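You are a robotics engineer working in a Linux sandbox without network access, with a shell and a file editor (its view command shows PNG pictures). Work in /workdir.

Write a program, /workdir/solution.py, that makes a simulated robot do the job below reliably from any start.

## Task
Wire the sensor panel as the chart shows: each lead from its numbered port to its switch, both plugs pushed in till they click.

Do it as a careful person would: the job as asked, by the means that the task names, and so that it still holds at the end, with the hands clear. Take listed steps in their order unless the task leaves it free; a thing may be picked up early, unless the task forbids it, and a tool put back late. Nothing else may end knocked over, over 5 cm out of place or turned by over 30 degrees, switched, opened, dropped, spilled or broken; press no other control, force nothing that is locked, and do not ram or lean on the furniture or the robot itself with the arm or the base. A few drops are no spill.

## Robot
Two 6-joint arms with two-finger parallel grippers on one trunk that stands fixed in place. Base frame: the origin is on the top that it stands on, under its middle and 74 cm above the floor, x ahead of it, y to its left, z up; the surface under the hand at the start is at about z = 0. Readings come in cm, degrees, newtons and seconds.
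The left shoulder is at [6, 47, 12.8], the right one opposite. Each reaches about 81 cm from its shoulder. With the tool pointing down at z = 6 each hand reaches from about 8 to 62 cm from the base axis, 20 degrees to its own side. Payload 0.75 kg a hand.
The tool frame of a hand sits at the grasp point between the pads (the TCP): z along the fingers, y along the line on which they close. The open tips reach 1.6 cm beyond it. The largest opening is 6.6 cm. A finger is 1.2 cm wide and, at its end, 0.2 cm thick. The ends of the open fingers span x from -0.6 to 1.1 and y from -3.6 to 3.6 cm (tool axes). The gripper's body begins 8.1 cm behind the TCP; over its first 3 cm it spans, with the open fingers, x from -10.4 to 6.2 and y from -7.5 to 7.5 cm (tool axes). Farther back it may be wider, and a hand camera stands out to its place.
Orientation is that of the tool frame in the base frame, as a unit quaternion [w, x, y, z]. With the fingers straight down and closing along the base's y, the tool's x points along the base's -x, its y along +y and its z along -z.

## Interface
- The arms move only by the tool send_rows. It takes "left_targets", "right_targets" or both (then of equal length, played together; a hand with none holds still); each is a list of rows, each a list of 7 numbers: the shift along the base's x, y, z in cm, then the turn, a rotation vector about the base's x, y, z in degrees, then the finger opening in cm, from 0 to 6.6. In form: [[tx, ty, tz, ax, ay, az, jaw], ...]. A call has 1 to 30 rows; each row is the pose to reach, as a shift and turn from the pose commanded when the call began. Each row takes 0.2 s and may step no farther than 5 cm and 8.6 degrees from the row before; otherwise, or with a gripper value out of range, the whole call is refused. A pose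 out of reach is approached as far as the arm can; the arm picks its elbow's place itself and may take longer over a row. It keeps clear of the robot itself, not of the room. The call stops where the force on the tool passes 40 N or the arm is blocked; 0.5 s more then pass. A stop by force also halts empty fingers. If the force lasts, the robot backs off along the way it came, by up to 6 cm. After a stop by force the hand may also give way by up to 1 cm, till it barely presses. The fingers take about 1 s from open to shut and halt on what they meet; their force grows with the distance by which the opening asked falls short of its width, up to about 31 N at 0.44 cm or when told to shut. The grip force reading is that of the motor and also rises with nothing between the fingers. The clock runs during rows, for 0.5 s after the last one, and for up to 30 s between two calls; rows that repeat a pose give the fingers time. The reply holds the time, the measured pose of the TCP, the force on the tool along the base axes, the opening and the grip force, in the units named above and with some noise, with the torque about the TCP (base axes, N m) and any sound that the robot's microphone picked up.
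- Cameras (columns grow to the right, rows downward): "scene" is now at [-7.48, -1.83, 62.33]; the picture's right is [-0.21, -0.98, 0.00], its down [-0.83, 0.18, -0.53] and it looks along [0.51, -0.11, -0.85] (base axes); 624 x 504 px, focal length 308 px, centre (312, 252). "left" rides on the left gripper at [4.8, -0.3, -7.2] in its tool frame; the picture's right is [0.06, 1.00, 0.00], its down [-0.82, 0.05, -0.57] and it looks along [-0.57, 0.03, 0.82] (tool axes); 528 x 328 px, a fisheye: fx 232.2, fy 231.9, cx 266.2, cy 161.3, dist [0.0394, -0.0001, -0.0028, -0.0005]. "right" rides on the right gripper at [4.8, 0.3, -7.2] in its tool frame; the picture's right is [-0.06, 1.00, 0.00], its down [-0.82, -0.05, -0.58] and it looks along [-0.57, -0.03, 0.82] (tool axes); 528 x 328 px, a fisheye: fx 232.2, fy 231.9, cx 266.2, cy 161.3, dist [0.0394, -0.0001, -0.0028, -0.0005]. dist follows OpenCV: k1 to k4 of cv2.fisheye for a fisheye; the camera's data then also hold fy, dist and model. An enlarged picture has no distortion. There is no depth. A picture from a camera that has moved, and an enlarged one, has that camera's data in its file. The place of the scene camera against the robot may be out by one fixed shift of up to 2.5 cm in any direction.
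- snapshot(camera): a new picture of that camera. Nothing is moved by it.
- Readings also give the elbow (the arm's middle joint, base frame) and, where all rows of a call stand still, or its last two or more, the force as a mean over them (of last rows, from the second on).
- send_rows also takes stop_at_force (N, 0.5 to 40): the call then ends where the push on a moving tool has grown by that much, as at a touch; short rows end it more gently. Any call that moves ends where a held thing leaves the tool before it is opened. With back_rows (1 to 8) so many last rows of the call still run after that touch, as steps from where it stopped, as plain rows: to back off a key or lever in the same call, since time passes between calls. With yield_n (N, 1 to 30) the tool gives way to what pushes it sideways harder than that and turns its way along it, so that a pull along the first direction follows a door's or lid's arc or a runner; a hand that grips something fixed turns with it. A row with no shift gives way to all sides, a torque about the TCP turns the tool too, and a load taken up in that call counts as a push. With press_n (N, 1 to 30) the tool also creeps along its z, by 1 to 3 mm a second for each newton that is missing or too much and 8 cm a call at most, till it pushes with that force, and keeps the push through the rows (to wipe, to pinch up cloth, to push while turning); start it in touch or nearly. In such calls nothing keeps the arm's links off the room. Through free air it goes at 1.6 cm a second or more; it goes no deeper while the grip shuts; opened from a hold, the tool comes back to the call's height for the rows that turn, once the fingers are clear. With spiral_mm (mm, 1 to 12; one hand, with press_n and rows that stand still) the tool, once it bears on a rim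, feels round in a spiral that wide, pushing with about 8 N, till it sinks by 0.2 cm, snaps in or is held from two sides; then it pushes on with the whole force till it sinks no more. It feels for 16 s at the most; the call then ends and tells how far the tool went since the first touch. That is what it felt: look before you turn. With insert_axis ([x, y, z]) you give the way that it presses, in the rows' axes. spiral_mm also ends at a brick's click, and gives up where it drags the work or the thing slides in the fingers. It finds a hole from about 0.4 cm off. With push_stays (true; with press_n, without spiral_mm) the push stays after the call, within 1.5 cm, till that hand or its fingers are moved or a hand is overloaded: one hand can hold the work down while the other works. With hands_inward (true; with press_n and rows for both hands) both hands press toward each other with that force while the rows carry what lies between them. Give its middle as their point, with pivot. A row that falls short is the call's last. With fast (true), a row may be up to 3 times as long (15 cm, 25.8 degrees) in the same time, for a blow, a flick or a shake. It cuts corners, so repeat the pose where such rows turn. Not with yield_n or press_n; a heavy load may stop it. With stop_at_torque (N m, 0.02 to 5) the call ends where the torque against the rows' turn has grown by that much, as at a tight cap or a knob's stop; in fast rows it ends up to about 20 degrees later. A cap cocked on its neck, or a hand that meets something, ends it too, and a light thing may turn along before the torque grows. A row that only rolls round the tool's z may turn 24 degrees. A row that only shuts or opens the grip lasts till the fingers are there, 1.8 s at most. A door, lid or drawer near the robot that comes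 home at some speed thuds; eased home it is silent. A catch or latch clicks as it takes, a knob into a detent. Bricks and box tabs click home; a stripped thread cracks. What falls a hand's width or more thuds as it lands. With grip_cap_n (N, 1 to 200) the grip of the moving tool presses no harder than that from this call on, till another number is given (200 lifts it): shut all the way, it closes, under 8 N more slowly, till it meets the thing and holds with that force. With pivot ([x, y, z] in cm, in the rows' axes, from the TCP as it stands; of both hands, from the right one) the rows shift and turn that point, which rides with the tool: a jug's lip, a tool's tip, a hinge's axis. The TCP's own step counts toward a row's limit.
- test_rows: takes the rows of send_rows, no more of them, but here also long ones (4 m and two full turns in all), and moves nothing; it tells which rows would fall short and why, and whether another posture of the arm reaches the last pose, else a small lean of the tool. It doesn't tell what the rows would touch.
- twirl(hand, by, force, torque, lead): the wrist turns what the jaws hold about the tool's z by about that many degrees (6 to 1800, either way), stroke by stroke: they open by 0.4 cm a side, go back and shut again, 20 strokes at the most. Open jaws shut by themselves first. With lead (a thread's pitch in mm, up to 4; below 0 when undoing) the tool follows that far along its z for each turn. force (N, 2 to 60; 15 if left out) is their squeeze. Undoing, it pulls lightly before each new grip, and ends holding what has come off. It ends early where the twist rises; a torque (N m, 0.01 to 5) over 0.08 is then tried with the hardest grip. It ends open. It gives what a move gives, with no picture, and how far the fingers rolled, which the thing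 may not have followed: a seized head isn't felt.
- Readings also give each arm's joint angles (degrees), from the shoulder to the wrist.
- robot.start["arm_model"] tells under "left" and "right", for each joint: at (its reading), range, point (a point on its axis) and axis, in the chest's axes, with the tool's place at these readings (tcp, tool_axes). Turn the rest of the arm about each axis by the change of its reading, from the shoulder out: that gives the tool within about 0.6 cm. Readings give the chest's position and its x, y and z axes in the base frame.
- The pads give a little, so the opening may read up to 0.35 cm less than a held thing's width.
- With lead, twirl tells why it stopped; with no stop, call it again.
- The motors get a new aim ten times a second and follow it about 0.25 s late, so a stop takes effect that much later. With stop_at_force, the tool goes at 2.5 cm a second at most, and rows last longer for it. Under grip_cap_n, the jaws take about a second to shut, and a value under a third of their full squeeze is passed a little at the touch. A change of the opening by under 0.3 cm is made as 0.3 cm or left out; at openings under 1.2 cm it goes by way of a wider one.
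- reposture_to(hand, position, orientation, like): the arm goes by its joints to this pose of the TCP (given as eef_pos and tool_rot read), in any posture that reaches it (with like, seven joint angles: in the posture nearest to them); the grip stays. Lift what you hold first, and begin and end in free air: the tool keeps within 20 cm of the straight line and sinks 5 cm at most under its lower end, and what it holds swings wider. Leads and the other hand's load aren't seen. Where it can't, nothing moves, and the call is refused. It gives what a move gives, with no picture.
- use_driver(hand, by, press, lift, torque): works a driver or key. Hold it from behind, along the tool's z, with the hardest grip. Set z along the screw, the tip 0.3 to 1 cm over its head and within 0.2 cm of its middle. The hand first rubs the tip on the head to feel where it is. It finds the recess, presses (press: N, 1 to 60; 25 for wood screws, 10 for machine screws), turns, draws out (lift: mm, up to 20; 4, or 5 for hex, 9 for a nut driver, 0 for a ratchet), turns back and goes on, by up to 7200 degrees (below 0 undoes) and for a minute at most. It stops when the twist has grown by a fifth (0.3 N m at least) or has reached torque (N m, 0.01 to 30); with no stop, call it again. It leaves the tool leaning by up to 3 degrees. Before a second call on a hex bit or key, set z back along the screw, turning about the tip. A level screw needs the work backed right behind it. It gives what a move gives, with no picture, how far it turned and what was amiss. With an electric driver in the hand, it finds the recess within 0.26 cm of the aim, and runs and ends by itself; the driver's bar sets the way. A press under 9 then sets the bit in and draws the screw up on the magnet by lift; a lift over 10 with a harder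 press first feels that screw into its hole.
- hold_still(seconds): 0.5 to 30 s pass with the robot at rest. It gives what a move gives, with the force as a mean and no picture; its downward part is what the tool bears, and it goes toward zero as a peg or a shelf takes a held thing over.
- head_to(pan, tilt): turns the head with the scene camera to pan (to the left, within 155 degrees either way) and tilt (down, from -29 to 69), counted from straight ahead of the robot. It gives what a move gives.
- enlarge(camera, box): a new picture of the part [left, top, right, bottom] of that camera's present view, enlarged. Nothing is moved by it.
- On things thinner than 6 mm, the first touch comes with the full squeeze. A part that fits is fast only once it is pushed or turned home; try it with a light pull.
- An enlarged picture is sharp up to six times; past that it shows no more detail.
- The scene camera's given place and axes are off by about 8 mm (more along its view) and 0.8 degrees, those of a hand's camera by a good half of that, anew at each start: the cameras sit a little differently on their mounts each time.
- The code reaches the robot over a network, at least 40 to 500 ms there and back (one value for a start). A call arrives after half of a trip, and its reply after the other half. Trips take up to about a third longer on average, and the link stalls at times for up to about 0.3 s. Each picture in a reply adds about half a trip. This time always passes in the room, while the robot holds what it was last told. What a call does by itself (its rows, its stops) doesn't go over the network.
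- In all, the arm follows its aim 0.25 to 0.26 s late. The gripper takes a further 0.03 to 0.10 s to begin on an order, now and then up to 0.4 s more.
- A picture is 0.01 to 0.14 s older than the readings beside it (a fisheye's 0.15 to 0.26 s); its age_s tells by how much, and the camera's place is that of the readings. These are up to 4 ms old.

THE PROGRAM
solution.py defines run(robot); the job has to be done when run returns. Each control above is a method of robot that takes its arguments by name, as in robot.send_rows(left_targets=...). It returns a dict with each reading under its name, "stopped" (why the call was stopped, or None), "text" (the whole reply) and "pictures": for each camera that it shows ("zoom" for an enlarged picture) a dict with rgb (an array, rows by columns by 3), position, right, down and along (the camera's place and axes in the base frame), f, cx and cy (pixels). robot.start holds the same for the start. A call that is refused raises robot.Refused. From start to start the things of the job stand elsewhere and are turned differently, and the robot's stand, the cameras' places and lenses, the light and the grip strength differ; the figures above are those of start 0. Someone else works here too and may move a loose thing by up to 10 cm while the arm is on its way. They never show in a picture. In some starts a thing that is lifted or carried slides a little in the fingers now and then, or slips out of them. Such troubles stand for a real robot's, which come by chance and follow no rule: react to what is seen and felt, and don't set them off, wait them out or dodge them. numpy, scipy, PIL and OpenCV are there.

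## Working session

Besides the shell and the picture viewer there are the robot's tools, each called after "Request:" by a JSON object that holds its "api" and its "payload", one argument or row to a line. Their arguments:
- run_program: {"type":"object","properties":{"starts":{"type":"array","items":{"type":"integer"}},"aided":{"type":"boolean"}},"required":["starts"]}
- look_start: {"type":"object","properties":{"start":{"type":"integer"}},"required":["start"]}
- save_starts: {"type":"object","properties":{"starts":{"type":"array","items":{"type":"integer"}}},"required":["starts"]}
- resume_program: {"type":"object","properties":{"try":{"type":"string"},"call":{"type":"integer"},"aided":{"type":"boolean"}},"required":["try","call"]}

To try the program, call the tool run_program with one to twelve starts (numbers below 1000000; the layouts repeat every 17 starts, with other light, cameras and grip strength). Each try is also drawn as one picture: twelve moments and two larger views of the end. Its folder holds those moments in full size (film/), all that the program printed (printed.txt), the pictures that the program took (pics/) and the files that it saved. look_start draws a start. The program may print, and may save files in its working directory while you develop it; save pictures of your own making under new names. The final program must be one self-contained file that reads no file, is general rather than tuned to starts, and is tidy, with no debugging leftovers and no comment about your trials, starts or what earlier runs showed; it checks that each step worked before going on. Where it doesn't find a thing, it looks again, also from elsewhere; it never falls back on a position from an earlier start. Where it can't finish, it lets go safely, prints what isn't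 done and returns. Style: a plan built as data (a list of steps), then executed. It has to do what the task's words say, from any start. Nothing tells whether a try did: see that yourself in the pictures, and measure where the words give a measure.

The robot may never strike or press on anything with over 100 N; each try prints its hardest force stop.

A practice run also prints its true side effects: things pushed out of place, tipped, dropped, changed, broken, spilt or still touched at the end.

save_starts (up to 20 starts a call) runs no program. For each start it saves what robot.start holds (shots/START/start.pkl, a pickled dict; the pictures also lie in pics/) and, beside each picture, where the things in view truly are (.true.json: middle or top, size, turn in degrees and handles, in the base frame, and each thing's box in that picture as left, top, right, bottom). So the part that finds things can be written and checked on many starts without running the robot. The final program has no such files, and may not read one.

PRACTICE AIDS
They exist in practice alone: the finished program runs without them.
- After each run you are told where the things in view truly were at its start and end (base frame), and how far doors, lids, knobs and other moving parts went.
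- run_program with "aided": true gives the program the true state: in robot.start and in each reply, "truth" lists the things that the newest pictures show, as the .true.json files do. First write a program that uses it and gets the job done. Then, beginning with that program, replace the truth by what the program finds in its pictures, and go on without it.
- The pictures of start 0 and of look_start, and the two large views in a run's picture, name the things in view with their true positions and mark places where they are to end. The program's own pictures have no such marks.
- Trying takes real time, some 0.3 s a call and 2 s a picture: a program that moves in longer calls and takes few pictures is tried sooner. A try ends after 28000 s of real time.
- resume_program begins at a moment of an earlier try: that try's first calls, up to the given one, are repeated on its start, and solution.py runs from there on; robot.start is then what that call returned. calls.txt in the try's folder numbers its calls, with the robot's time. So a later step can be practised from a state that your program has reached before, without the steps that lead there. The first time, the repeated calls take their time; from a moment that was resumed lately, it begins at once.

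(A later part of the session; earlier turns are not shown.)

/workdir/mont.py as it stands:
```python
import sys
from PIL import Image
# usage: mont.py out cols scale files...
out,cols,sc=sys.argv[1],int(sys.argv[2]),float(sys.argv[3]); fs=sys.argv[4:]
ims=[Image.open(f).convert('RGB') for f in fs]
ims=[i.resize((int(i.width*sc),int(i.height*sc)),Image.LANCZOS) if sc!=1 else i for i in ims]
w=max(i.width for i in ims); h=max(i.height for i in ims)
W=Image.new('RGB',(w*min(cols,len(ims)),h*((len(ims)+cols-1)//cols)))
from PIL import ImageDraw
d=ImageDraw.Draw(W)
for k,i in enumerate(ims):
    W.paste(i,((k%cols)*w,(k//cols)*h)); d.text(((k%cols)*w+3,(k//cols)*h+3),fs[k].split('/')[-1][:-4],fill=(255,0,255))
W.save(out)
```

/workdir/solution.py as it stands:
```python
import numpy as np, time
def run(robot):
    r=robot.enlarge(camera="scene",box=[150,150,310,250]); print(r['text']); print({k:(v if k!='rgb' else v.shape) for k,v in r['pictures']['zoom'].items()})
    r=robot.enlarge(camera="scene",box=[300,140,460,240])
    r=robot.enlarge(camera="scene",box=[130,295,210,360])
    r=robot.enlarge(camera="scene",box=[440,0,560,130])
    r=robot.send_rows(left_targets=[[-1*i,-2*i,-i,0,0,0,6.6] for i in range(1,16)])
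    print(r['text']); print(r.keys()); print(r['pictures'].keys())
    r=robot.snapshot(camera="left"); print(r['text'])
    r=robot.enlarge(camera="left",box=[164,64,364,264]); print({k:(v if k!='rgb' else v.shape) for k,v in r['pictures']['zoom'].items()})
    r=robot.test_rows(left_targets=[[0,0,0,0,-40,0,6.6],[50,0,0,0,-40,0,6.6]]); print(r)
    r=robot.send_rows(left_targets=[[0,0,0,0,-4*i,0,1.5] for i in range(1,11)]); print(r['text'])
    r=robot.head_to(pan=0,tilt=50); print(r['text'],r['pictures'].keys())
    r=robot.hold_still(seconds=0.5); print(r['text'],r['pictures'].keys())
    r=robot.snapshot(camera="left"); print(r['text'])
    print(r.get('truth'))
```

View /workdir/v/a.png

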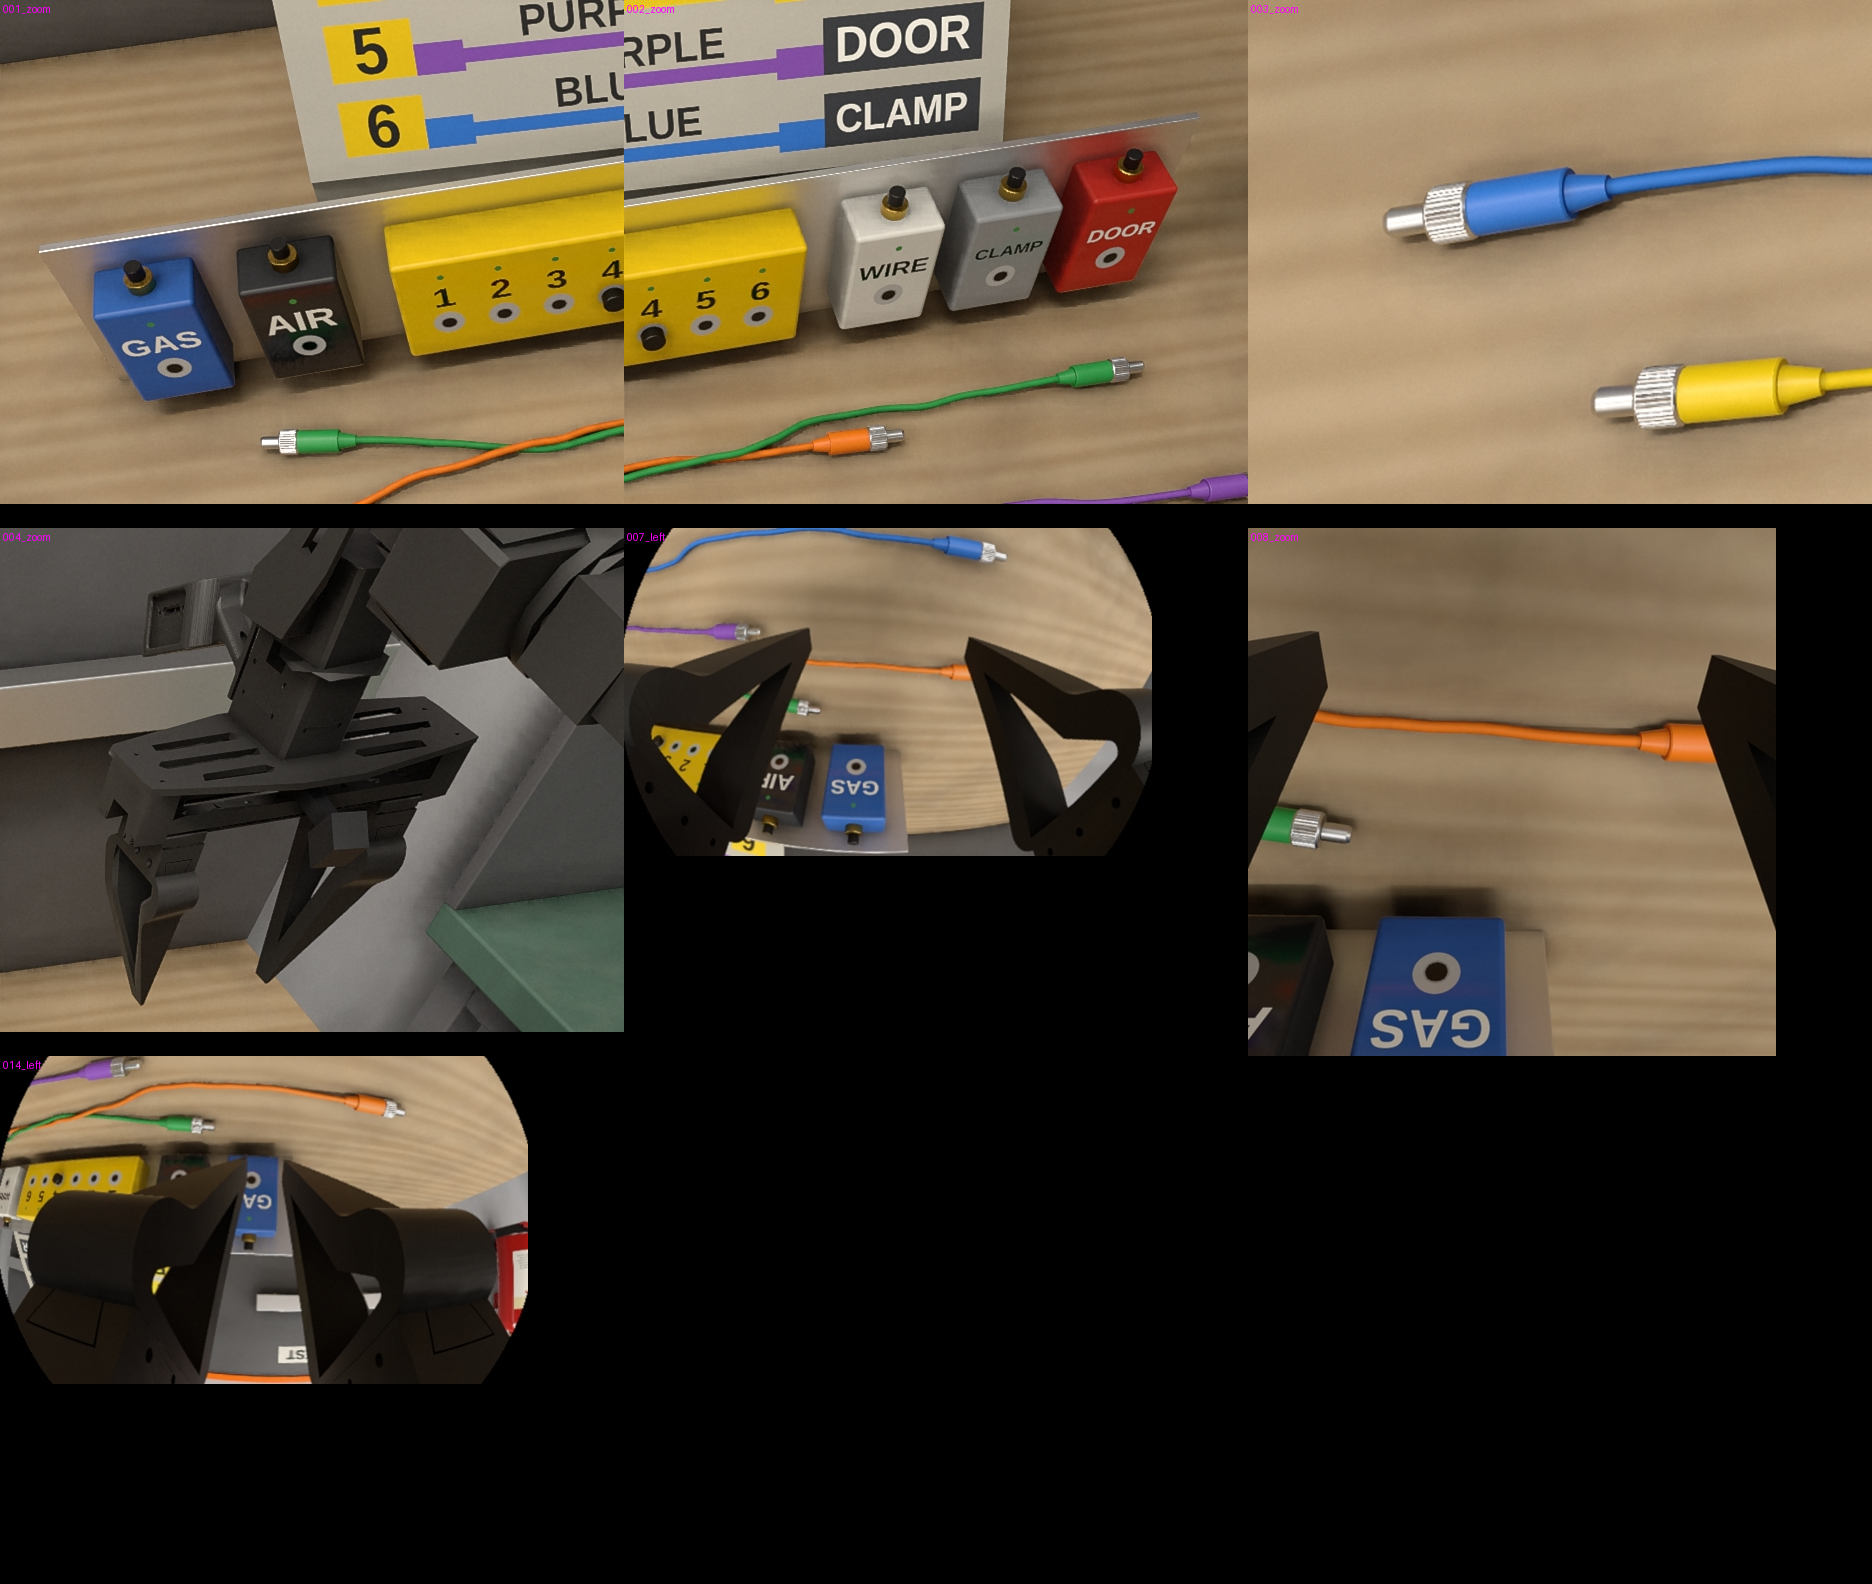

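```bash
mkdir -p /workdir/dev; cd /workdir/dev; cat > base.py <<'E'
import numpy as np, cv2, pickle, json
from scipy.spatial.transform import Rotation
from scipy.optimize import least_squares
def unit(v):
    v=np.asarray(v,float); return v/np.linalg.norm(v,axis=-1,keepdims=True)
def rotv(v): return Rotation.from_rotvec(np.asarray(v,float),degrees=True).as_matrix()
def logr(R): return Rotation.from_matrix(R).as_rotvec(degrees=True)
def rx(a): return rotv([a,0,0])
def ry(a): return rotv([0,a,0])
def rz(a): return rotv([0,0,a])
def quat(q): return Rotation.from_quat([q[1],q[2],q[3],q[0]]).as_matrix()
def tool(heading,lean,roll=0): return rz(heading)@rx(roll)@ry(180-lean)
LOG=[]
def log(*a):
    with open('log.txt','a') as f: print(*a,file=f)
REC={}
def dump():
    pickle.dump(REC,open('rec.pkl','wb'))
class Arm:
    def __init__(s,robot,side):
        s.robot=robot; s.side=side; s.read(robot.start); s.cp=s.p.copy(); s.cR=s.R.copy(); s.jaw=s.w
    def read(s,r):
        k=s.side; s.r=r
        s.p=np.array(r[k+'_eef_pos'],float); s.R=quat(r[k+'_tool_rot']); s.w=r[k+'_gripper_width']; s.F=np.array(r[k+'_force']); s.q=np.array(r[k+'_joint angles'])
    def send(s,rows,**kw):
        rows=[[float(x) for x in r] for r in rows]
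        r=s.robot.send_rows(**{s.side+'_targets':rows},**kw); s.read(r)
        s.cp=s.cp+np.array(rows[-1][:3]); s.cR=rotv(rows[-1][3:6])@s.cR; s.jaw=rows[-1][6]
        return r
    def by(s,d,w=(0,0,0),jaw=None,step=2.5,astep=7,hold=0,**kw):
        d=np.array(d,float); w=np.array(w,float); jaw=s.jaw if jaw is None else jaw
        n=int(max(1,np.ceil(np.linalg.norm(d)/step),np.ceil(np.linalg.norm(w)/astep)))
        k=int(np.ceil((n+hold)/30)); n=int(np.ceil(n/k))
        for _ in range(k):
            r=s.send([[*(d/k*min(i,n)/n),*(w/k*min(i,n)/n),jaw] for i in range(1,n+1+hold)],**kw)
        return r
    def cmd(s,p,R,**kw): return s.by(np.array(p)-s.cp,logr(R@s.cR.T),**kw)
    def to(s,p,R,**kw): return s.by(np.array(p)-s.p,logr(R@s.R.T),**kw)
    def st(s,tag=''):
        log(tag,'t',s.r['t'],'p',s.p,'e',(s.p-s.cp).round(2),'er',logr(s.R@s.cR.T).round(1),'F',s.F,'w',s.w,'g',s.r[s.side+'_finger_force'],'stop',s.r['stopped'])
    def pic(s,tag,box=None):
        if box is None: r=s.robot.snapshot(camera=s.side); p=r['pictures'][s.side]
        else: r=s.robot.enlarge(camera=s.side,box=[int(b) for b in box]); p=r['pictures']['zoom']
        REC[tag]=dict(pic=p,p=s.p,R=s.R,q=s.q,w=s.w,truth=r.get('truth'),side=s.side); return p
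def plugs(r): return [t for t in r['truth'] if 'plug' in t['name']]
E
cat > e1.py <<'E'
def run(robot):
    L=Arm(robot,'left')
    L.pic('f0'); L.pic('f0z',[150,60,380,190])
    P=np.array([20.3,23.4,0.7])
    R=tool(85,25)
    L.cmd(P+[0,0,12],R); L.st('hover')
    L.cmd(P+[0,-1,4],R,hold=3); L.st('low'); L.pic('a'); L.pic('az',[206,50,326,170])
    L.cmd(P+[0,0,5],tool(0,-35),hold=3); L.st('top'); L.pic('b'); L.pic('bz',[176,101,356,221])
    L.cmd([28,8,12],tool(0,25),hold=3); L.st('sv'); L.pic('c');L.pic('cz',[166,80,366,240])
    L.cmd([28,-2,12],tool(0,25),hold=3); L.st('sv'); L.pic('d');L.pic('dz',[166,80,366,240])
    L.cmd([33,0,6],tool(0,25),hold=3); L.st('sv'); L.pic('e');L.pic('ez',[186,120,346,260])
    L.cmd([33,15,6],tool(0,25),hold=3); L.st('sv'); L.pic('g');L.pic('gz',[186,120,346,260])
    L.cmd([33,3,6],tool(0,25),hold=3); L.st('sv')
    r=robot.hold_still(seconds=2); L.read(r); L.st('still')
    for ax in range(3):
        for sg in [1,1,1,1,-1,-1,-1,-1,-1,-1,-1,-1,1,1,1,1]:
            d=np.zeros(3); d[ax]=0.2*sg; L.by(d); L.st(f'ax{ax} {sg:2d}')
    dump()
E
cat > /workdir/mk <<'E'
#!/bin/sh
cd /workdir/dev; cat "$@" > ../solution.py; python3 -m py_compile ../solution.py
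E
chmod +x /workdir/mk; /workdir/mk base.py e1.py
```

```text
(no output)
```

Request:
{"api": "run_program", "payload": {
  "starts": [0],
  "aided": true
}}

```text
start 0: the program ran to its end; ended at 76 s after 71 calls; force stops 0; side effects: none; picture: runs/003_start0/film.png
truly, at the start (base frame, cm): orange lead middle [31.7, 1.1, 0.4]; orange plug middle [31.0, 25.5, 0.7], turned 3.0 degrees; orange plug middle [31.8, -23.3, 0.7], turned 173.0 degrees; green lead middle [33.5, -15.9, 0.4]; green plug middle [35.5, 8.3, 0.7], turned 167.0 degrees; green plug middle [33.7, -40.3, 0.7], turned 1.0 degrees; yellow lead middle [11.3, -6.5, 0.3]; yellow plug middle [14.0, 17.8, 0.7], turned -3.0 degrees; yellow plug middle [8.3, -30.9, 0.7], turned 170.0 degrees; purple lead middle [25.6, -20.5, 0.3]; purple plug middle [27.1, 3.9, 0.7], turned 0.0 degrees; purple plug middle [23.8, -45.0, 0.7], turned 173.0 degrees; blue lead middle [19.4, -1.1, 0.3]; blue plug middle [20.3, 23.4, 0.7], turned 175.0 degrees; blue plug middle [18.8, -25.6, 0.7], turned 2.0 degrees; wiring chart middle [57.8, -16.1, 17.3], turned -93.0 degrees
truly, at the end (base frame, cm): orange lead middle [31.7, 1.1, 0.4]; orange plug middle [31.0, 25.5, 0.7], turned 3.0 degrees; orange plug middle [31.8, -23.3, 0.7], turned 173.0 degrees; green lead middle [33.5, -15.9, 0.4]; green plug middle [35.5, 8.3, 0.7], turned 167.0 degrees; green plug middle [33.7, -40.3, 0.7], turned 1.0 degrees; yellow lead middle [11.3, -6.5, 0.3]; yellow plug middle [14.0, 17.8, 0.7], turned -3.0 degrees; yellow plug middle [8.3, -30.9, 0.7], turned 170.0 degrees; purple lead middle [25.6, -20.5, 0.3]; purple plug middle [27.1, 3.9, 0.7], turned 0.0 degrees; purple plug middle [23.8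, -45.0, 0.7], turned 173.0 degrees; blue lead middle [19.4, -1.1, 0.3]; blue plug middle [20.3, 23.4, 0.7], turned 175.0 degrees; blue plug middle [18.8, -25.6, 0.7], turned 2.0 degrees; wiring chart middle [57.8, -16.1, 17.3], turned -93.0 degrees
```

```bash
cd /workdir; d=$(ls -d runs/* | tail -1); ls $d; cut -d' ' -f1- $d/log.txt | sed 's/ w 6.*//; s/  */ /g'; python3 mont.py v/a.png 4 0.9 $(ls $d/pics/*.png | grep -v 000_)
```

```text
calls.txt
film
film.png
log.txt
pics
printed.txt
rec.pkl
solution.py
hover t 4.4 p [20.19 23.67 12.92] e [-0.11 0.27 0.22] er [ 1.7 0.1 -0.2] F [-1.3 2.6 -0.2]
low t 6.5 p [20.3 22.5 5.19] e [0. 0.1 0.49] er [ 1.3 -0. 0. ] F [-0.2 -0.3 2.7]
top t 11.6 p [20.06 23.62 5.85] e [-0.24 0.22 0.15] er [ 0.9 -0.7 0.1] F [-4. 3.7 0.3]
sv t 15.6 p [27.84 8.29 11.81] e [-0.16 0.29 -0.19] er [ 1. -0.2 -0.2] F [-1. 5.7 -0.4]
sv t 18.6 p [27.9 -1.76 11.78] e [-0.1 0.24 -0.22] er [ 0.8 -0.5 -0.1] F [-2.1 10. -1.1]
sv t 21.4 p [32.88 0.07 6.07] e [-0.12 0.07 0.07] er [ 0.3 -0.4 0.2] F [ 0. -0.8 1.5]
sv t 24.6 p [32.8 15.18 5.39] e [-0.2 0.18 -0.61] er [1.4 0.2 0.2] F [ 3.7 -5.5 -1.8]
sv t 27.8 p [32.85 3.4 5.92] e [-0.15 0.4 -0.08] er [ 0.8 -0.4 -0.1] F [-3.2 6.6 0.4]
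still t 30.6 p [32.86 3.37 5.91] e [-0.14 0.37 -0.09] er [ 0.8 -0.4 -0.1] F [-1.4 6. 0. ]
ax0 1 t 31.5 p [32.87 3.36 5.85] e [-0.33 0.36 -0.15] er [ 0.9 -0.4 -0.2] F [-3.6 6.8 -0.3]
ax0 1 t 32.4 p [33.07 3.27 5.88] e [-0.33 0.27 -0.12] er [ 0.9 -0.4 -0.2] F [-3.2 6.9 0. ]
ax0 1 t 33.4 p [33.31 3.36 5.77] e [-0.29 0.36 -0.23] er [ 1. -0.3 -0.1] F [-3.3 7.4 0.2]
ax0 1 t 34.3 p [33.51 3.29 5.79] e [-0.29 0.29 -0.21] er [ 0.9 -0.3 -0.2] F [-2.4 8. -0.6]
ax0 -1 t 35.2 p [33.52 3.28 5.8 ] e [-0.08 0.28 -0.2 ] er [ 0.9 -0.3 -0. ] F [-0.8 1.8 1.1]
ax0 -1 t 36.2 p [33.47 3.25 5.79] e [ 0.07 0.25 -0.21] er [ 0.8 -0.3 0.1] F [ 0.5 -1.6 2. ]
ax0 -1 t 37.1 p [33.28 3.21 5.72] e [ 0.08 0.21 -0.28] er [ 0.8 -0.3 0.1] F [ 1.9 -3.1 2.2]
ax0 -1 t 38.1 p [33.05 3.13 5.67] e [ 0.05 0.13 -0.33] er [ 0.8 -0.3 -0.1] F [ 2. -1.7 0.9]
ax0 -1 t 39.1 p [32.89 3.19 5.53] e [ 0.09 0.19 -0.47] er [ 1. -0.2 0.1] F [ 1.8 -4.2 0.3]
ax0 -1 t 40.0 p [32.58 3.24 5.34] e [-0.02 0.24 -0.66] er [1. 0. 0.1] F [ 2.4 -5.3 -0.5]
ax0 -1 t 41.0 p [32.34 3.23 5.25] e [-0.06 0.23 -0.75] er [ 1.3 -0.1 0. ] F [ 1.5 -6. -0.6]
ax0 -1 t 41.9 p [32.19 3.18 5.23] e [-0.01 0.18 -0.77] er [ 1.3 -0.1 0. ] F [ 1.5 -5.6 -0.6]
ax0 1 t 43.0 p [32.17 3.23 5.18] e [-0.23 0.23 -0.82] er [ 1.3 -0.1 0. ] F [ 1.3 -4.4 -1.2]
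ax0 1 t 43.9 p [32.22 3.27 5.18] e [-0.38 0.27 -0.82] er [ 1.4 -0.1 -0. ] F [-1.1 0.2 -1.1]
ax0 1 t 44.8 p [32.39 3.37 5.19] e [-0.41 0.37 -0.81] er [ 1.6 0. -0.1] F [-0.6 1.9 -1.2]
ax0 1 t 45.7 p [32.66 3.37 5.31] e [-0.34 0.37 -0.69] er [ 1.4 -0.1 -0. ] F [-1.5 5.2 -0.9]
ax1 1 t 46.7 p [32.7 3.37 5.32] e [-0.3 0.17 -0.68] er [ 1.4 -0.1 -0. ] F [ 1.1 -3. -0.5]
ax1 1 t 47.6 p [32.69 3.5 5.1 ] e [-0.31 0.1 -0.9 ] er [ 1.6 -0.1 -0.1] F [ 1.8 -6.8 -1.3]
ax1 1 t 48.5 p [32.65 3.83 4.76] e [-0.35 0.23 -1.24] er [ 1.9 0.3 -0.2] F [ 3.3 -9.3 -1.5]
ax1 1 t 49.5 p [32.7 4.01 4.76] e [-0.3 0.21 -1.24] er [ 1.9 0.3 -0.1] F [ 3.4 -8.5 -1.1]
ax1 -1 t 50.4 p [32.7 4.02 4.78] e [-0.3 0.42 -1.22] er [ 1.9 0.3 -0.1] F [ 2.1 -5.9 -2.4]
ax1 -1 t 51.3 p [32.78 3.85 5. ] e [-0.22 0.45 -1. ] er [1.6 0. 0. ] F [ 0. 2.1 -2.6]
ax1 -1 t 52.2 p [32.84 3.72 5.21] e [-0.16 0.52 -0.79] er [ 1.4 -0.1 0.1] F [-1.1 3.4 -2.1]
ax1 -1 t 53.2 p [32.92 3.49 5.54] e [-0.08 0.49 -0.46] er [ 1.1 -0.2 0.1] F [-1.8 6.5 -0.9]
ax1 -1 t 54.1 p [32.94 3.32 5.74] e [-0.06 0.52 -0.26] er [ 0.9 -0.3 0.2] F [-2.1 8.3 -1.2]
ax1 -1 t 55.1 p [32.92 3.06 5.78] e [-0.08 0.46 -0.22] er [ 0.8 -0.4 0.1] F [-3.6 7.7 0.8]
ax1 -1 t 56.0 p [32.91 2.75 5.84] e [-0.09 0.35 -0.16] er [ 0.8 -0.4 0.1] F [-1.6 6.7 0.4]
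ax1 -1 t 56.9 p [32.93 2.68 5.83] e [-0.07 0.48 -0.17] er [ 0.8 -0.4 0.1] F [-2.6 7.1 -1.2]
ax1 1 t 57.9 p [32.94 2.64 5.86] e [-0.06 0.24 -0.14] er [ 0.8 -0.4 0.1] F [-1.5 0.4 0.7]
ax1 1 t 58.8 p [32.9 2.71 5.71] e [-0.1 0.11 -0.29] er [ 0.9 -0.3 0.1] F [ 2.4 -3.6 1.4]
ax1 1 t 59.7 p [32.79 2.94 5.32] e [-0.21 0.14 -0.68] er [ 1.3 -0.1 -0.1] F [ 2.8 -6.7 0.3]
ax1 1 t 60.6 p [32.72 3.11 5.08] e [-0.28 0.11 -0.92] er [ 1.6 0. -0.1] F [ 2.2 -7.6 -1.3]
ax2 1 t 61.5 p [32.72 3.2 5.04] e [-0.28 0.2 -1.16] er [ 1.7 0. -0.1] F [ 1.4 -4.5 -1.6]
ax2 1 t 62.7 p [32.72 3.25 5.06] e [-0.28 0.25 -1.34] er [ 1.8 0. -0.2] F [ 1. -4.2 -3.3]
ax2 1 t 63.6 p [32.71 3.3 5.13] e [-0.29 0.3 -1.47] er [ 1.9 0. -0.3] F [ 2.2 -4.7 -3.8]
ax2 1 t 64.6 p [32.7 3.39 5.21] e [-0.3 0.39 -1.59] er [ 2.2 0.2 -0.2] F [ 1.4 -2.1 -4.3]
ax2 -1 t 65.6 p [32.75 3.41 5.24] e [-0.25 0.41 -1.36] er [ 2.1 0.2 -0.1] F [ 1.8 -4.8 -3.2]
ax2 -1 t 66.5 p [32.74 3.36 5.29] e [-0.26 0.36 -1.11] er [ 2. 0.2 -0.1] F [ 0.6 -4.8 -1.4]
ax2 -1 t 67.5 p [32.77 3.25 5.27] e [-0.23 0.25 -0.93] er [ 1.6 0. -0.2] F [ 2.4 -6. 0.1]
ax2 -1 t 68.4 p [32.76 3.23 5.22] e [-0.24 0.23 -0.78] er [ 1.4 -0.1 -0. ] F [ 2.3 -6.7 -0.3]
ax2 -1 t 69.3 p [32.78 3.18 5.22] e [-0.22 0.18 -0.58] er [ 1.3 0. -0.1] F [ 2. -4.4 1.2]
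ax2 -1 t 70.3 p [32.82 3.13 5.22] e [-0.18 0.13 -0.38] er [ 1.1 -0.1 -0. ] F [ 1.6 -4.1 0.8]
ax2 -1 t 71.3 p [32.81 3.08 5.15] e [-0.19 0.08 -0.25] er [ 0.9 -0.2 -0.2] F [ 1.7 -2.9 1.6]
ax2 -1 t 72.3 p [32.84 3.03 5.14] e [-0.16 0.03 -0.06] er [ 0.6 -0.3 -0.1] F [ 1.2 -2.6 2.1]
ax2 1 t 73.3 p [32.83 3.12 5.07] e [-0.17 0.12 -0.33] er [ 0.7 -0.2 -0.2] F [ 0.7 -2.2 0.4]
ax2 1 t 74.2 p [32.83 3.15 5.06] e [-0.17 0.15 -0.54] er [ 0.9 -0.2 -0. ] F [ 0.7 0. -0.9]
ax2 1 t 75.2 p [32.84 3.26 5.07] e [-0.16 0.26 -0.73] er [ 1.2 -0.2 -0.2] F [ 0. -0.7 -1.5]
ax2 1 t 76.1 p [32.8 3.33 5.05] e [-0.2 0.33 -0.95] er [ 1.4 -0.1 -0.1] F [ 0.3 -0.7 -2.6]
```

View /workdir/v/a.png

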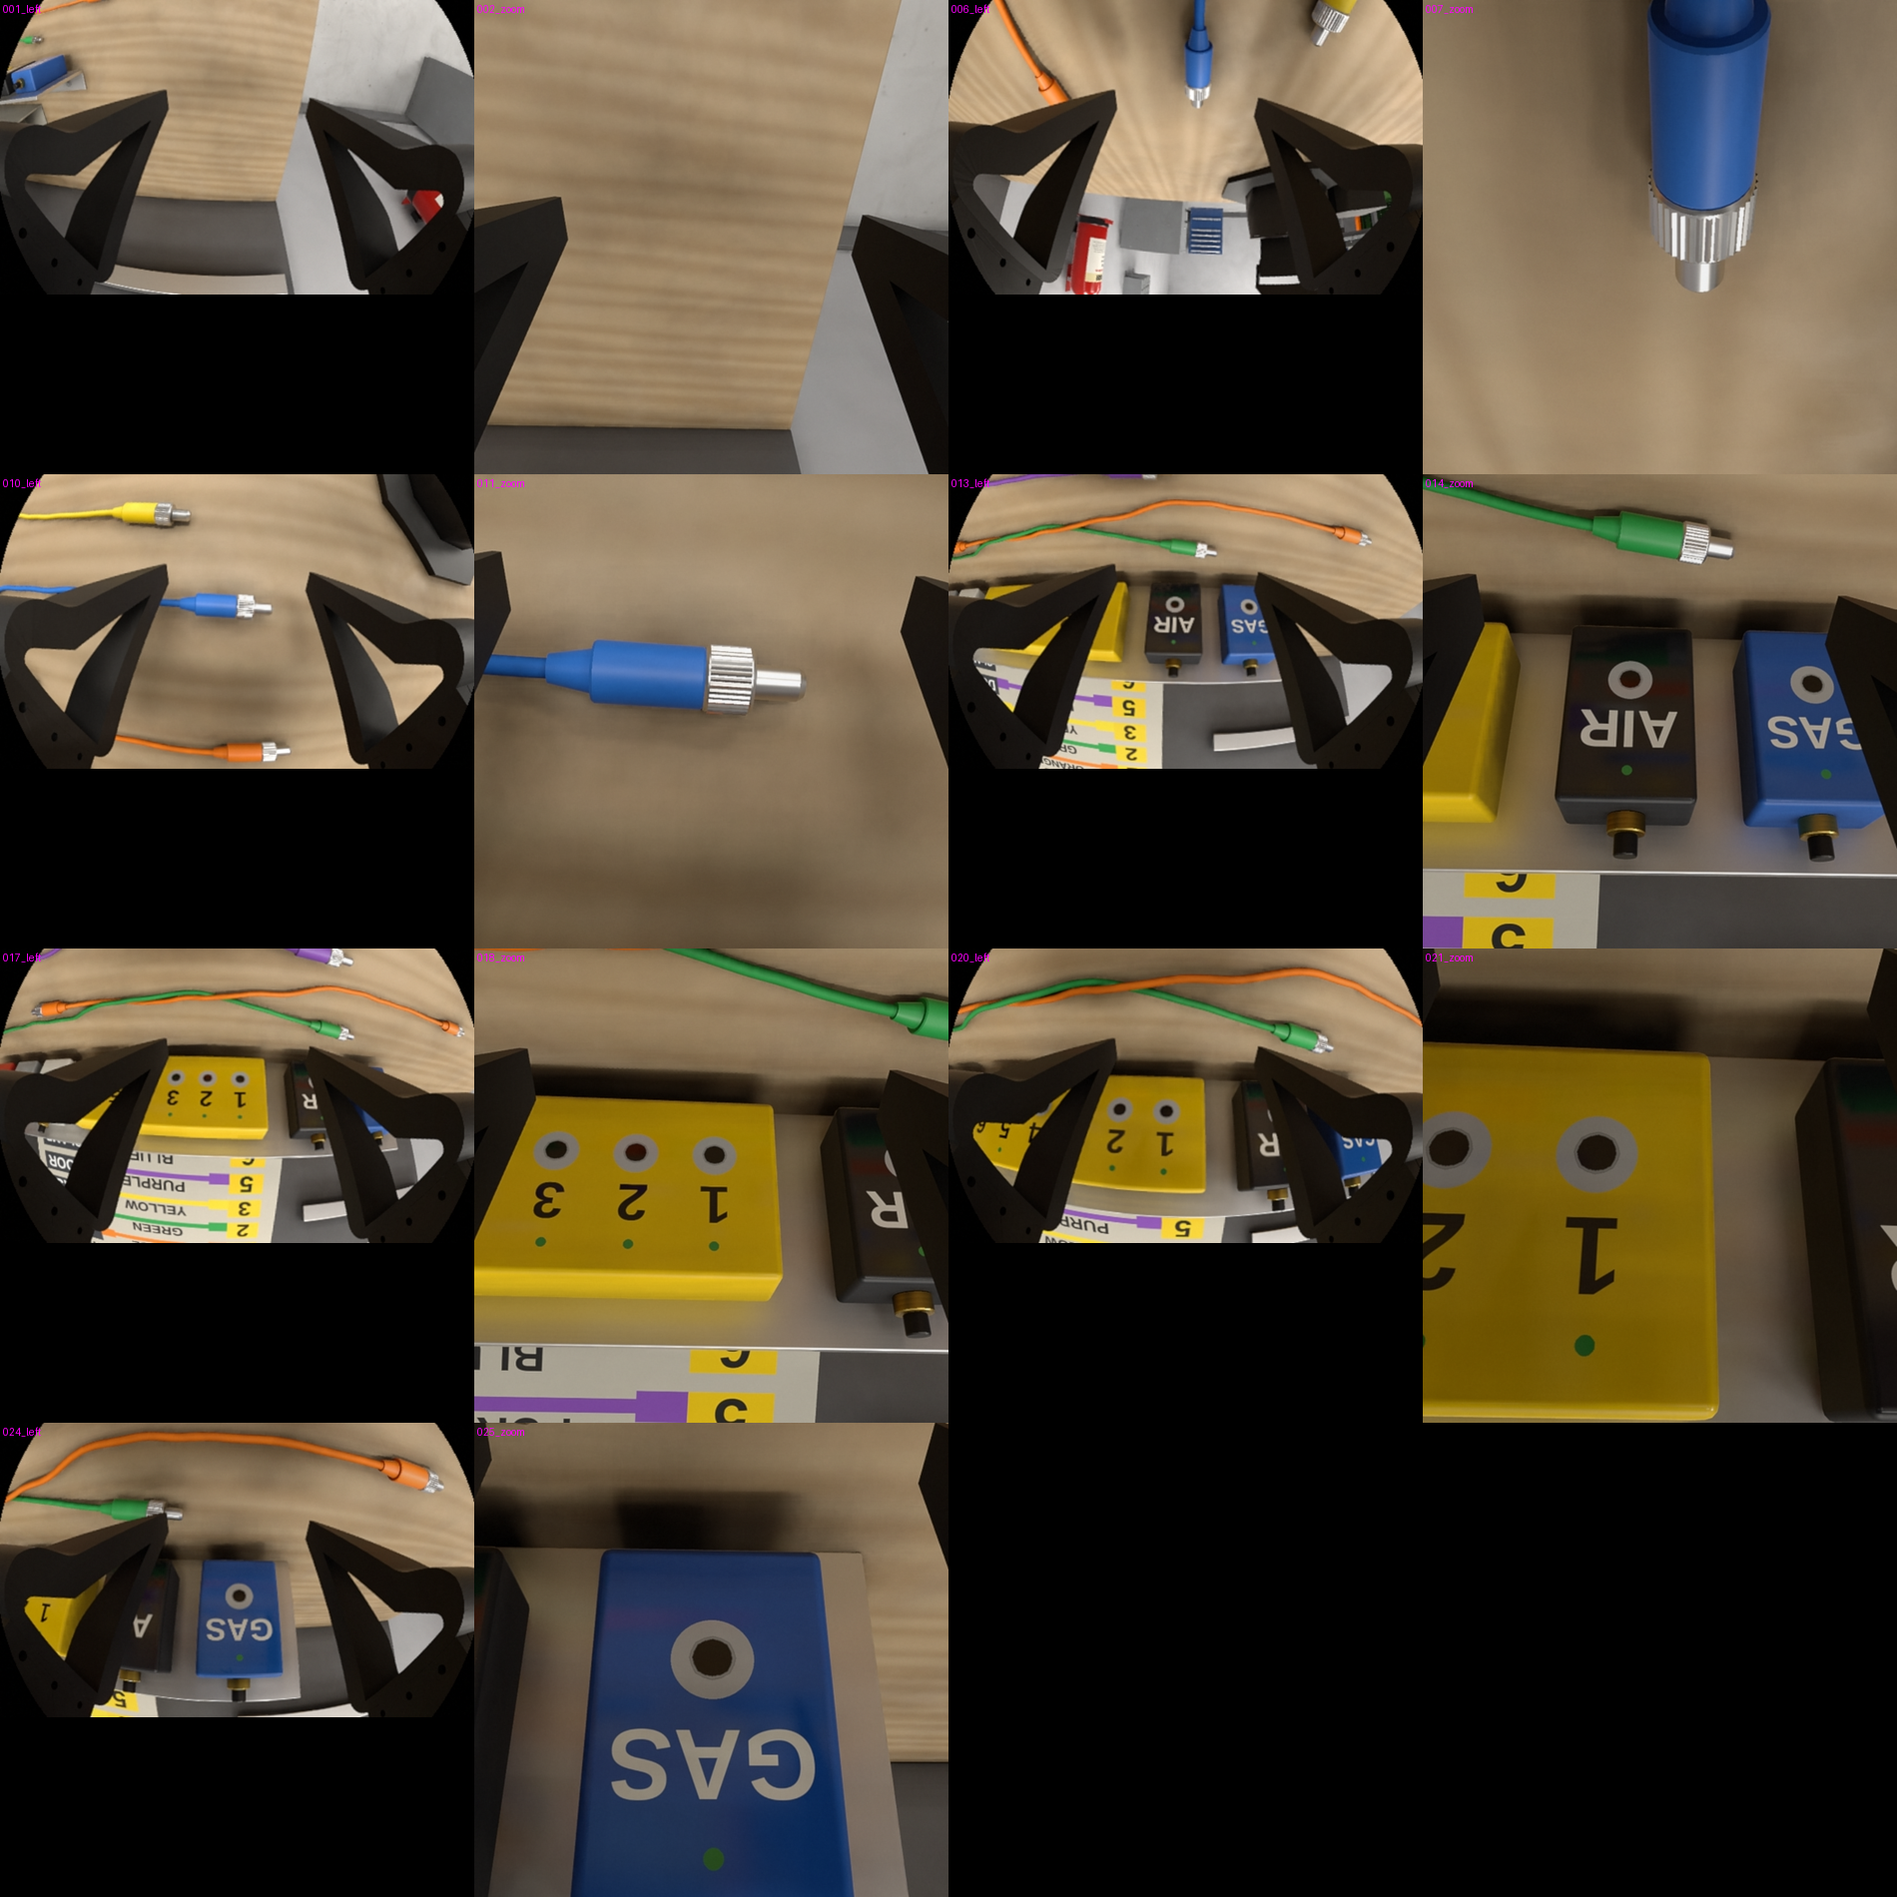

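```bash
cd /workdir; cat > dev/t_col.py <<'E'
import sys; sys.path.insert(0,'dev')
from base import *
np.set_printoptions(precision=2,suppress=True,linewidth=200)
for s in range(17):
    d=pickle.load(open(f'shots/{s}/start.pkl','rb')); T=json.load(open(f'shots/{s}/pics/000_scene.true.json'))['things']
    p=d['pictures']['scene']; im=p['rgb']; hsv=cv2.cvtColor(im,cv2.COLOR_RGB2HSV_FULL).astype(float)*[360/255,1/255,1/255]
    out={}
    for t in T:
        if 'plug' in t['name']:
            l,tp,r,b=t['box']; h=hsv[tp:b+1,l:r+1].reshape(-1,3); 
            if len(h)==0: continue
            k=np.argsort(-h[:,1]*(h[:,2]>0.25))[:25]; out[t['name'][:3]]=np.median(h[k],0)
    ch=[t for t in T if 'chart' in t['name']][0]
    w=np.median(hsv[300:360,200:400].reshape(-1,3),0)
    print(s,'cam',p['position'].round(0),int(p['f']),'wood',w,' '.join(f"{k}:{v[0]:.0f},{v[1]:.2f},{v[2]:.2f}" for k,v in sorted(out.items())),ch['centre'][:2],ch['yaw'])
print()
for s in range(17):
    d=pickle.load(open(f'shots/{s}/start.pkl','rb')); T=json.load(open(f'shots/{s}/pics/000_scene.true.json'))['things']
    print(s,' '.join(f"{t['name'][0]}{t['centre'][0]:.0f},{t['centre'][1]:.0f}"+(f"(z{t['centre'][2]})" if t['centre'][2]>0.8 else '') for t in T if 'plug' in t['name']),'| sh',d['arm_model']['left']['point'][1],d['arm_model']['right']['point'][1],d['chest position'],d['left_eef_pos'],d['right_eef_pos'])
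E
python3 dev/t_col.py
```

```text
0 cam [-7. -2. 62.] 307 wood [33.88  0.35  0.7 ] blu:216,0.65,0.77 gre:128,0.58,0.55 ora:25,0.79,0.85 pur:280,0.50,0.60 yel:49,0.84,0.96 [57.8, -16.1] -93.0
1 cam [-6.  1. 63.] 273 wood [32.47  0.28  0.69] blu:219,0.66,0.80 gre:130,0.47,0.61 ora:24,0.76,0.80 pur:23,0.53,0.54 yel:49,0.78,0.93 [63.1, 14.7] -93.0
2 cam [-6. -0. 64.] 248 wood [31.06  0.24  0.65] blu:219,0.71,0.70 gre:137,0.59,0.51 ora:24,0.72,0.80 pur:270,0.52,0.65 yel:51,0.75,0.92 [60.3, -8.0] -80.0
3 cam [-7. -0. 62.] 247 wood [36.71  0.29  0.69] blu:217,0.61,0.76 gre:124,0.51,0.44 ora:27,0.78,0.69 pur:277,0.48,0.58 yel:51,0.76,0.88 [57.6, 5.1] -88.0
4 cam [-7. -0. 63.] 261 wood [36.71  0.28  0.78] blu:215,0.64,0.86 gre:131,0.54,0.68 ora:28,0.73,0.77 pur:275,0.47,0.54 yel:52,0.64,0.79 [67.4, -7.3] -89.0
5 cam [-7.  2. 63.] 277 wood [35.29  0.33  0.67] blu:216,0.67,0.69 gre:127,0.55,0.46 ora:25,0.80,0.78 pur:278,0.50,0.52 yel:49,0.78,0.85 [65.8, 6.0] -103.0
6 cam [-9.  3. 62.] 249 wood [42.35  0.19  0.63] blu:217,0.72,0.82 gre:138,0.60,0.54 ora:25,0.68,0.81 pur:267,0.50,0.65 yel:55,0.73,0.84 [59.7, 13.1] -100.0
7 cam [-8. -0. 62.] 308 wood [32.47  0.3   0.79] blu:217,0.67,0.90 gre:130,0.53,0.60 ora:25,0.75,0.95 pur:278,0.50,0.60 yel:52,0.70,0.98 [62.6, -3.0] -82.0
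8 cam [-7. -1. 63.] 294 wood [32.47  0.38  0.69] blu:216,0.65,0.79 gre:123,0.55,0.52 ora:24,0.80,0.90 pur:287,0.45,0.56 yel:48,0.80,0.97 [62.2, -18.1] -93.0
9 cam [-7.  1. 63.] 288 wood [33.88  0.33  0.68] blu:216,0.65,0.76 gre:130,0.53,0.64 ora:25,0.69,0.78 pur:281,0.47,0.61 yel:52,0.65,0.79 [53.2, -0.9] -94.0
10 cam [-6. -1. 64.] 280 wood [35.29  0.3   0.65] blu:217,0.67,0.75 gre:128,0.53,0.47 ora:25,0.75,0.86 pur:275,0.48,0.64 yel:52,0.73,0.88 [62.6, -7.9] -92.0
11 cam [-7. -1. 63.] 312 wood [33.88  0.28  0.89] blu:216,0.69,0.90 gre:134,0.60,0.65 ora:28,0.78,0.91 pur:275,0.51,0.71 yel:54,0.69,0.96 [65.9, -9.8] -86.0
12 cam [-6.  0. 64.] 271 wood [33.88  0.31  0.86] blu:217,0.60,0.94 gre:123,0.46,0.64 ora:27,0.63,0.87 pur:277,0.44,0.86 yel:52,0.63,0.93 [66.3, -9.1] -98.0
13 cam [-7.  1. 63.] 290 wood [35.29  0.29  0.72] blu:216,0.71,0.73 gre:131,0.60,0.53 ora:27,0.79,0.69 pur:277,0.51,0.57 yel:49,0.75,0.82 [67.9, 0.3] -86.0
14 cam [-9. -2. 61.] 250 wood [33.88  0.31  0.83] blu:215,0.64,0.86 gre:126,0.55,0.50 ora:28,0.75,0.87 pur:284,0.45,0.65 yel:51,0.72,0.80 [55.9, -0.5] -78.0
15 cam [-8. -1. 62.] 274 wood [32.47  0.36  0.61] blu:217,0.62,0.65 gre:116,0.51,0.41 ora:24,0.80,0.75 pur:284,0.47,0.49 yel:48,0.80,0.85 [67.0, -1.1] -82.0
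16 cam [-7.  1. 63.] 242 wood [31.06  0.35  0.78] blu:219,0.58,0.77 gre:120,0.51,0.48 ora:24,0.73,0.78 pur:285,0.42,0.62 yel:49,0.62,0.89 [66.6, -5.3] -94.0

0 o31,26 o32,-23 g36,8 g34,-40 y14,18 y8,-31 p27,4 p24,-45 b20,23 b19,-26 | sh [6.0, 47.0, 0.0] [6.0, -47.0, 0.0] [0.01, 0.0, 12.79] [39.63, 46.97, 26.17] [39.94, -44.91, 26.76]
1 o40,22 o43,-27 g40,40 g38,-9 y16,30 y18,-19 p38,31 p44,-17 b25,20 b35,-28 | sh [6.0, 47.0, 0.0] [6.0, -47.0, 0.0] [0.03, -0.01, 12.8] [29.71, 19.19, 26.68] [28.34, -5.64, 26.54]
2 o32,30 o14,-14(z1.1) g33,9 g35,-40 y19,22 y11,-26 p24,19 p25,-30 b19,5 b29,-43 | sh [6.0, 47.0, 0.0] [6.0, -47.0, 0.0] [-0.0, 0.01, 12.81] [30.09, 46.97, 32.48] [30.72, -28.4, 33.24]
3 o28,37 o38,-9 g38,29 g28,-18 y14,28 y12,-20 p27,11(z1.2) p37,-33 b21,33 b21,-16 | sh [6.0, 47.0, 0.0] [6.0, -47.0, 0.0] [0.01, 0.01, 12.8] [33.67, 10.51, 26.59] [26.43, -11.59, 30.57]
4 o40,27 o41,-22 g43,13 g37,-35 y24,34 y22,-15 p33,20 p29,-29 b23,25 b20,-24 | sh [6.0, 47.0, 0.0] [6.0, -47.0, 0.0] [0.0, 0.01, 12.81] [31.34, 16.36, 29.54] [26.44, -11.5, 29.68]
5 o24,40 o28,-9 g35,27 g39,-21 y18,39 y22,-10 p40,18 p31,-30 b27,24 b24,-25 | sh [6.0, 47.0, 0.0] [6.0, -47.0, 0.0] [-0.01, -0.02, 12.79] [29.06, 20.14, 26.74] [28.38, -5.27, 26.55]
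6 o33,42 o23,-6 g34,26 g36,-23 y14,36 y10,-13 p26,32 p26,-16 b19,28 b14,-20 | sh [6.0, 47.0, 0.0] [6.0, -47.0, 0.0] [-0.0, -0.0, 12.79] [27.55, 22.26, 31.01] [30.07, -47.01, 32.51]
7 o23,22 o23,-26 g34,30 g35,-19 y10,21 y15,-28 p37,11 p36,-38 b18,14 b21,-35 | sh [6.0, 47.0, 0.0] [6.0, -47.0, 0.0] [0.01, 0.0, 12.8] [28.47, 4.4, 26.56] [29.97, -18.58, 26.68]
8 o23,26 o24,-23 g36,8 g32,-41 y14,18 y16,-32 p34,20 p35,-28 b29,19 b29,-30 | sh [6.0, 47.0, 0.0] [6.0, -47.0, 0.0] [0.01, 0.01, 12.82] [28.57, 3.93, 26.59] [35.47, -40.05, 26.82]
9 o15,33 o20,-15 g21,31 g28,-18 y10,30 y10,-19 p20,20 p32,-27 b14,12 b21,-37 | sh [6.0, 47.0, 0.0] [6.0, -47.0, 0.0] [-0.0, 0.0, 12.8] [31.07, 16.75, 26.65] [32.08, -14.69, 26.71]
10 o28,31 o28,-18 g44,22 g39,-26 y17,28 y20,-21 p33,23 p30,-26 b24,14 b22,-35 | sh [6.0, 47.0, 0.0] [6.0, -47.0, 0.0] [0.0, 0.01, 12.78] [32.41, 13.93, 26.64] [33.16, -12.09, 26.61]
11 o31,32 o36,-16 g37,14 g36,-35 y26,25 y19,-23 p32,4 p39,-44 b24,8 b29,-41 | sh [6.0, 47.0, 0.0] [6.0, -47.0, 0.0] [0.0, -0.02, 12.8] [28.54, 4.26, 26.57] [31.22, -16.5, 26.68]
12 o40,36 o42,-12 g43,28 g38,-21 y19,20 y17,-29 p30,35 p33,-14 b25,12 b30,-37 | sh [6.0, 47.0, 0.0] [6.0, -47.0, 0.0] [0.0, 0.01, 12.8] [25.81, 12.95, 29.63] [32.34, -14.07, 26.68]
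13 o40,38 o40,-11 g38,28 g43,-20 y23,34 y21,-15 p31,18 p31,-30 b26,20 b26,-29 | sh [6.0, 47.0, 0.0] [6.0, -47.0, 0.0] [-0.0, 0.01, 12.81] [33.03, 12.36, 26.62] [32.63, -13.17, 26.61]
14 o20,26 o20,-23 g28,11 g32,-38 y6,14 y11,-34 p30,26 p29,-23 b15,18 b17,-32 | sh [6.0, 47.0, 0.0] [6.0, -47.0, 0.0] [0.0, -0.0, 12.79] [28.42, 4.69, 26.57] [29.69, -19.09, 26.74]
15 o38,34 o38,-14 g46,36 g42,-13 y21,21 y17,-27 p41,12 p37,-37 b41,20 b32,-28 | sh [6.0, 47.0, 0.0] [6.0, -47.0, 0.0] [-0.02, 0.01, 12.79] [31.26, 16.29, 26.61] [31.88, -15.12, 26.64]
16 o41,39 o40,-10 g36,26 g37,-23 y20,40 y16,-9 p30,30 p30,-18 b23,17 b28,-32 | sh [6.0, 47.0, 0.0] [6.0, -47.0, 0.0] [-0.01, 0.01, 12.8] [29.68, 19.18, 26.73] [33.93, -9.73, 26.58]
```

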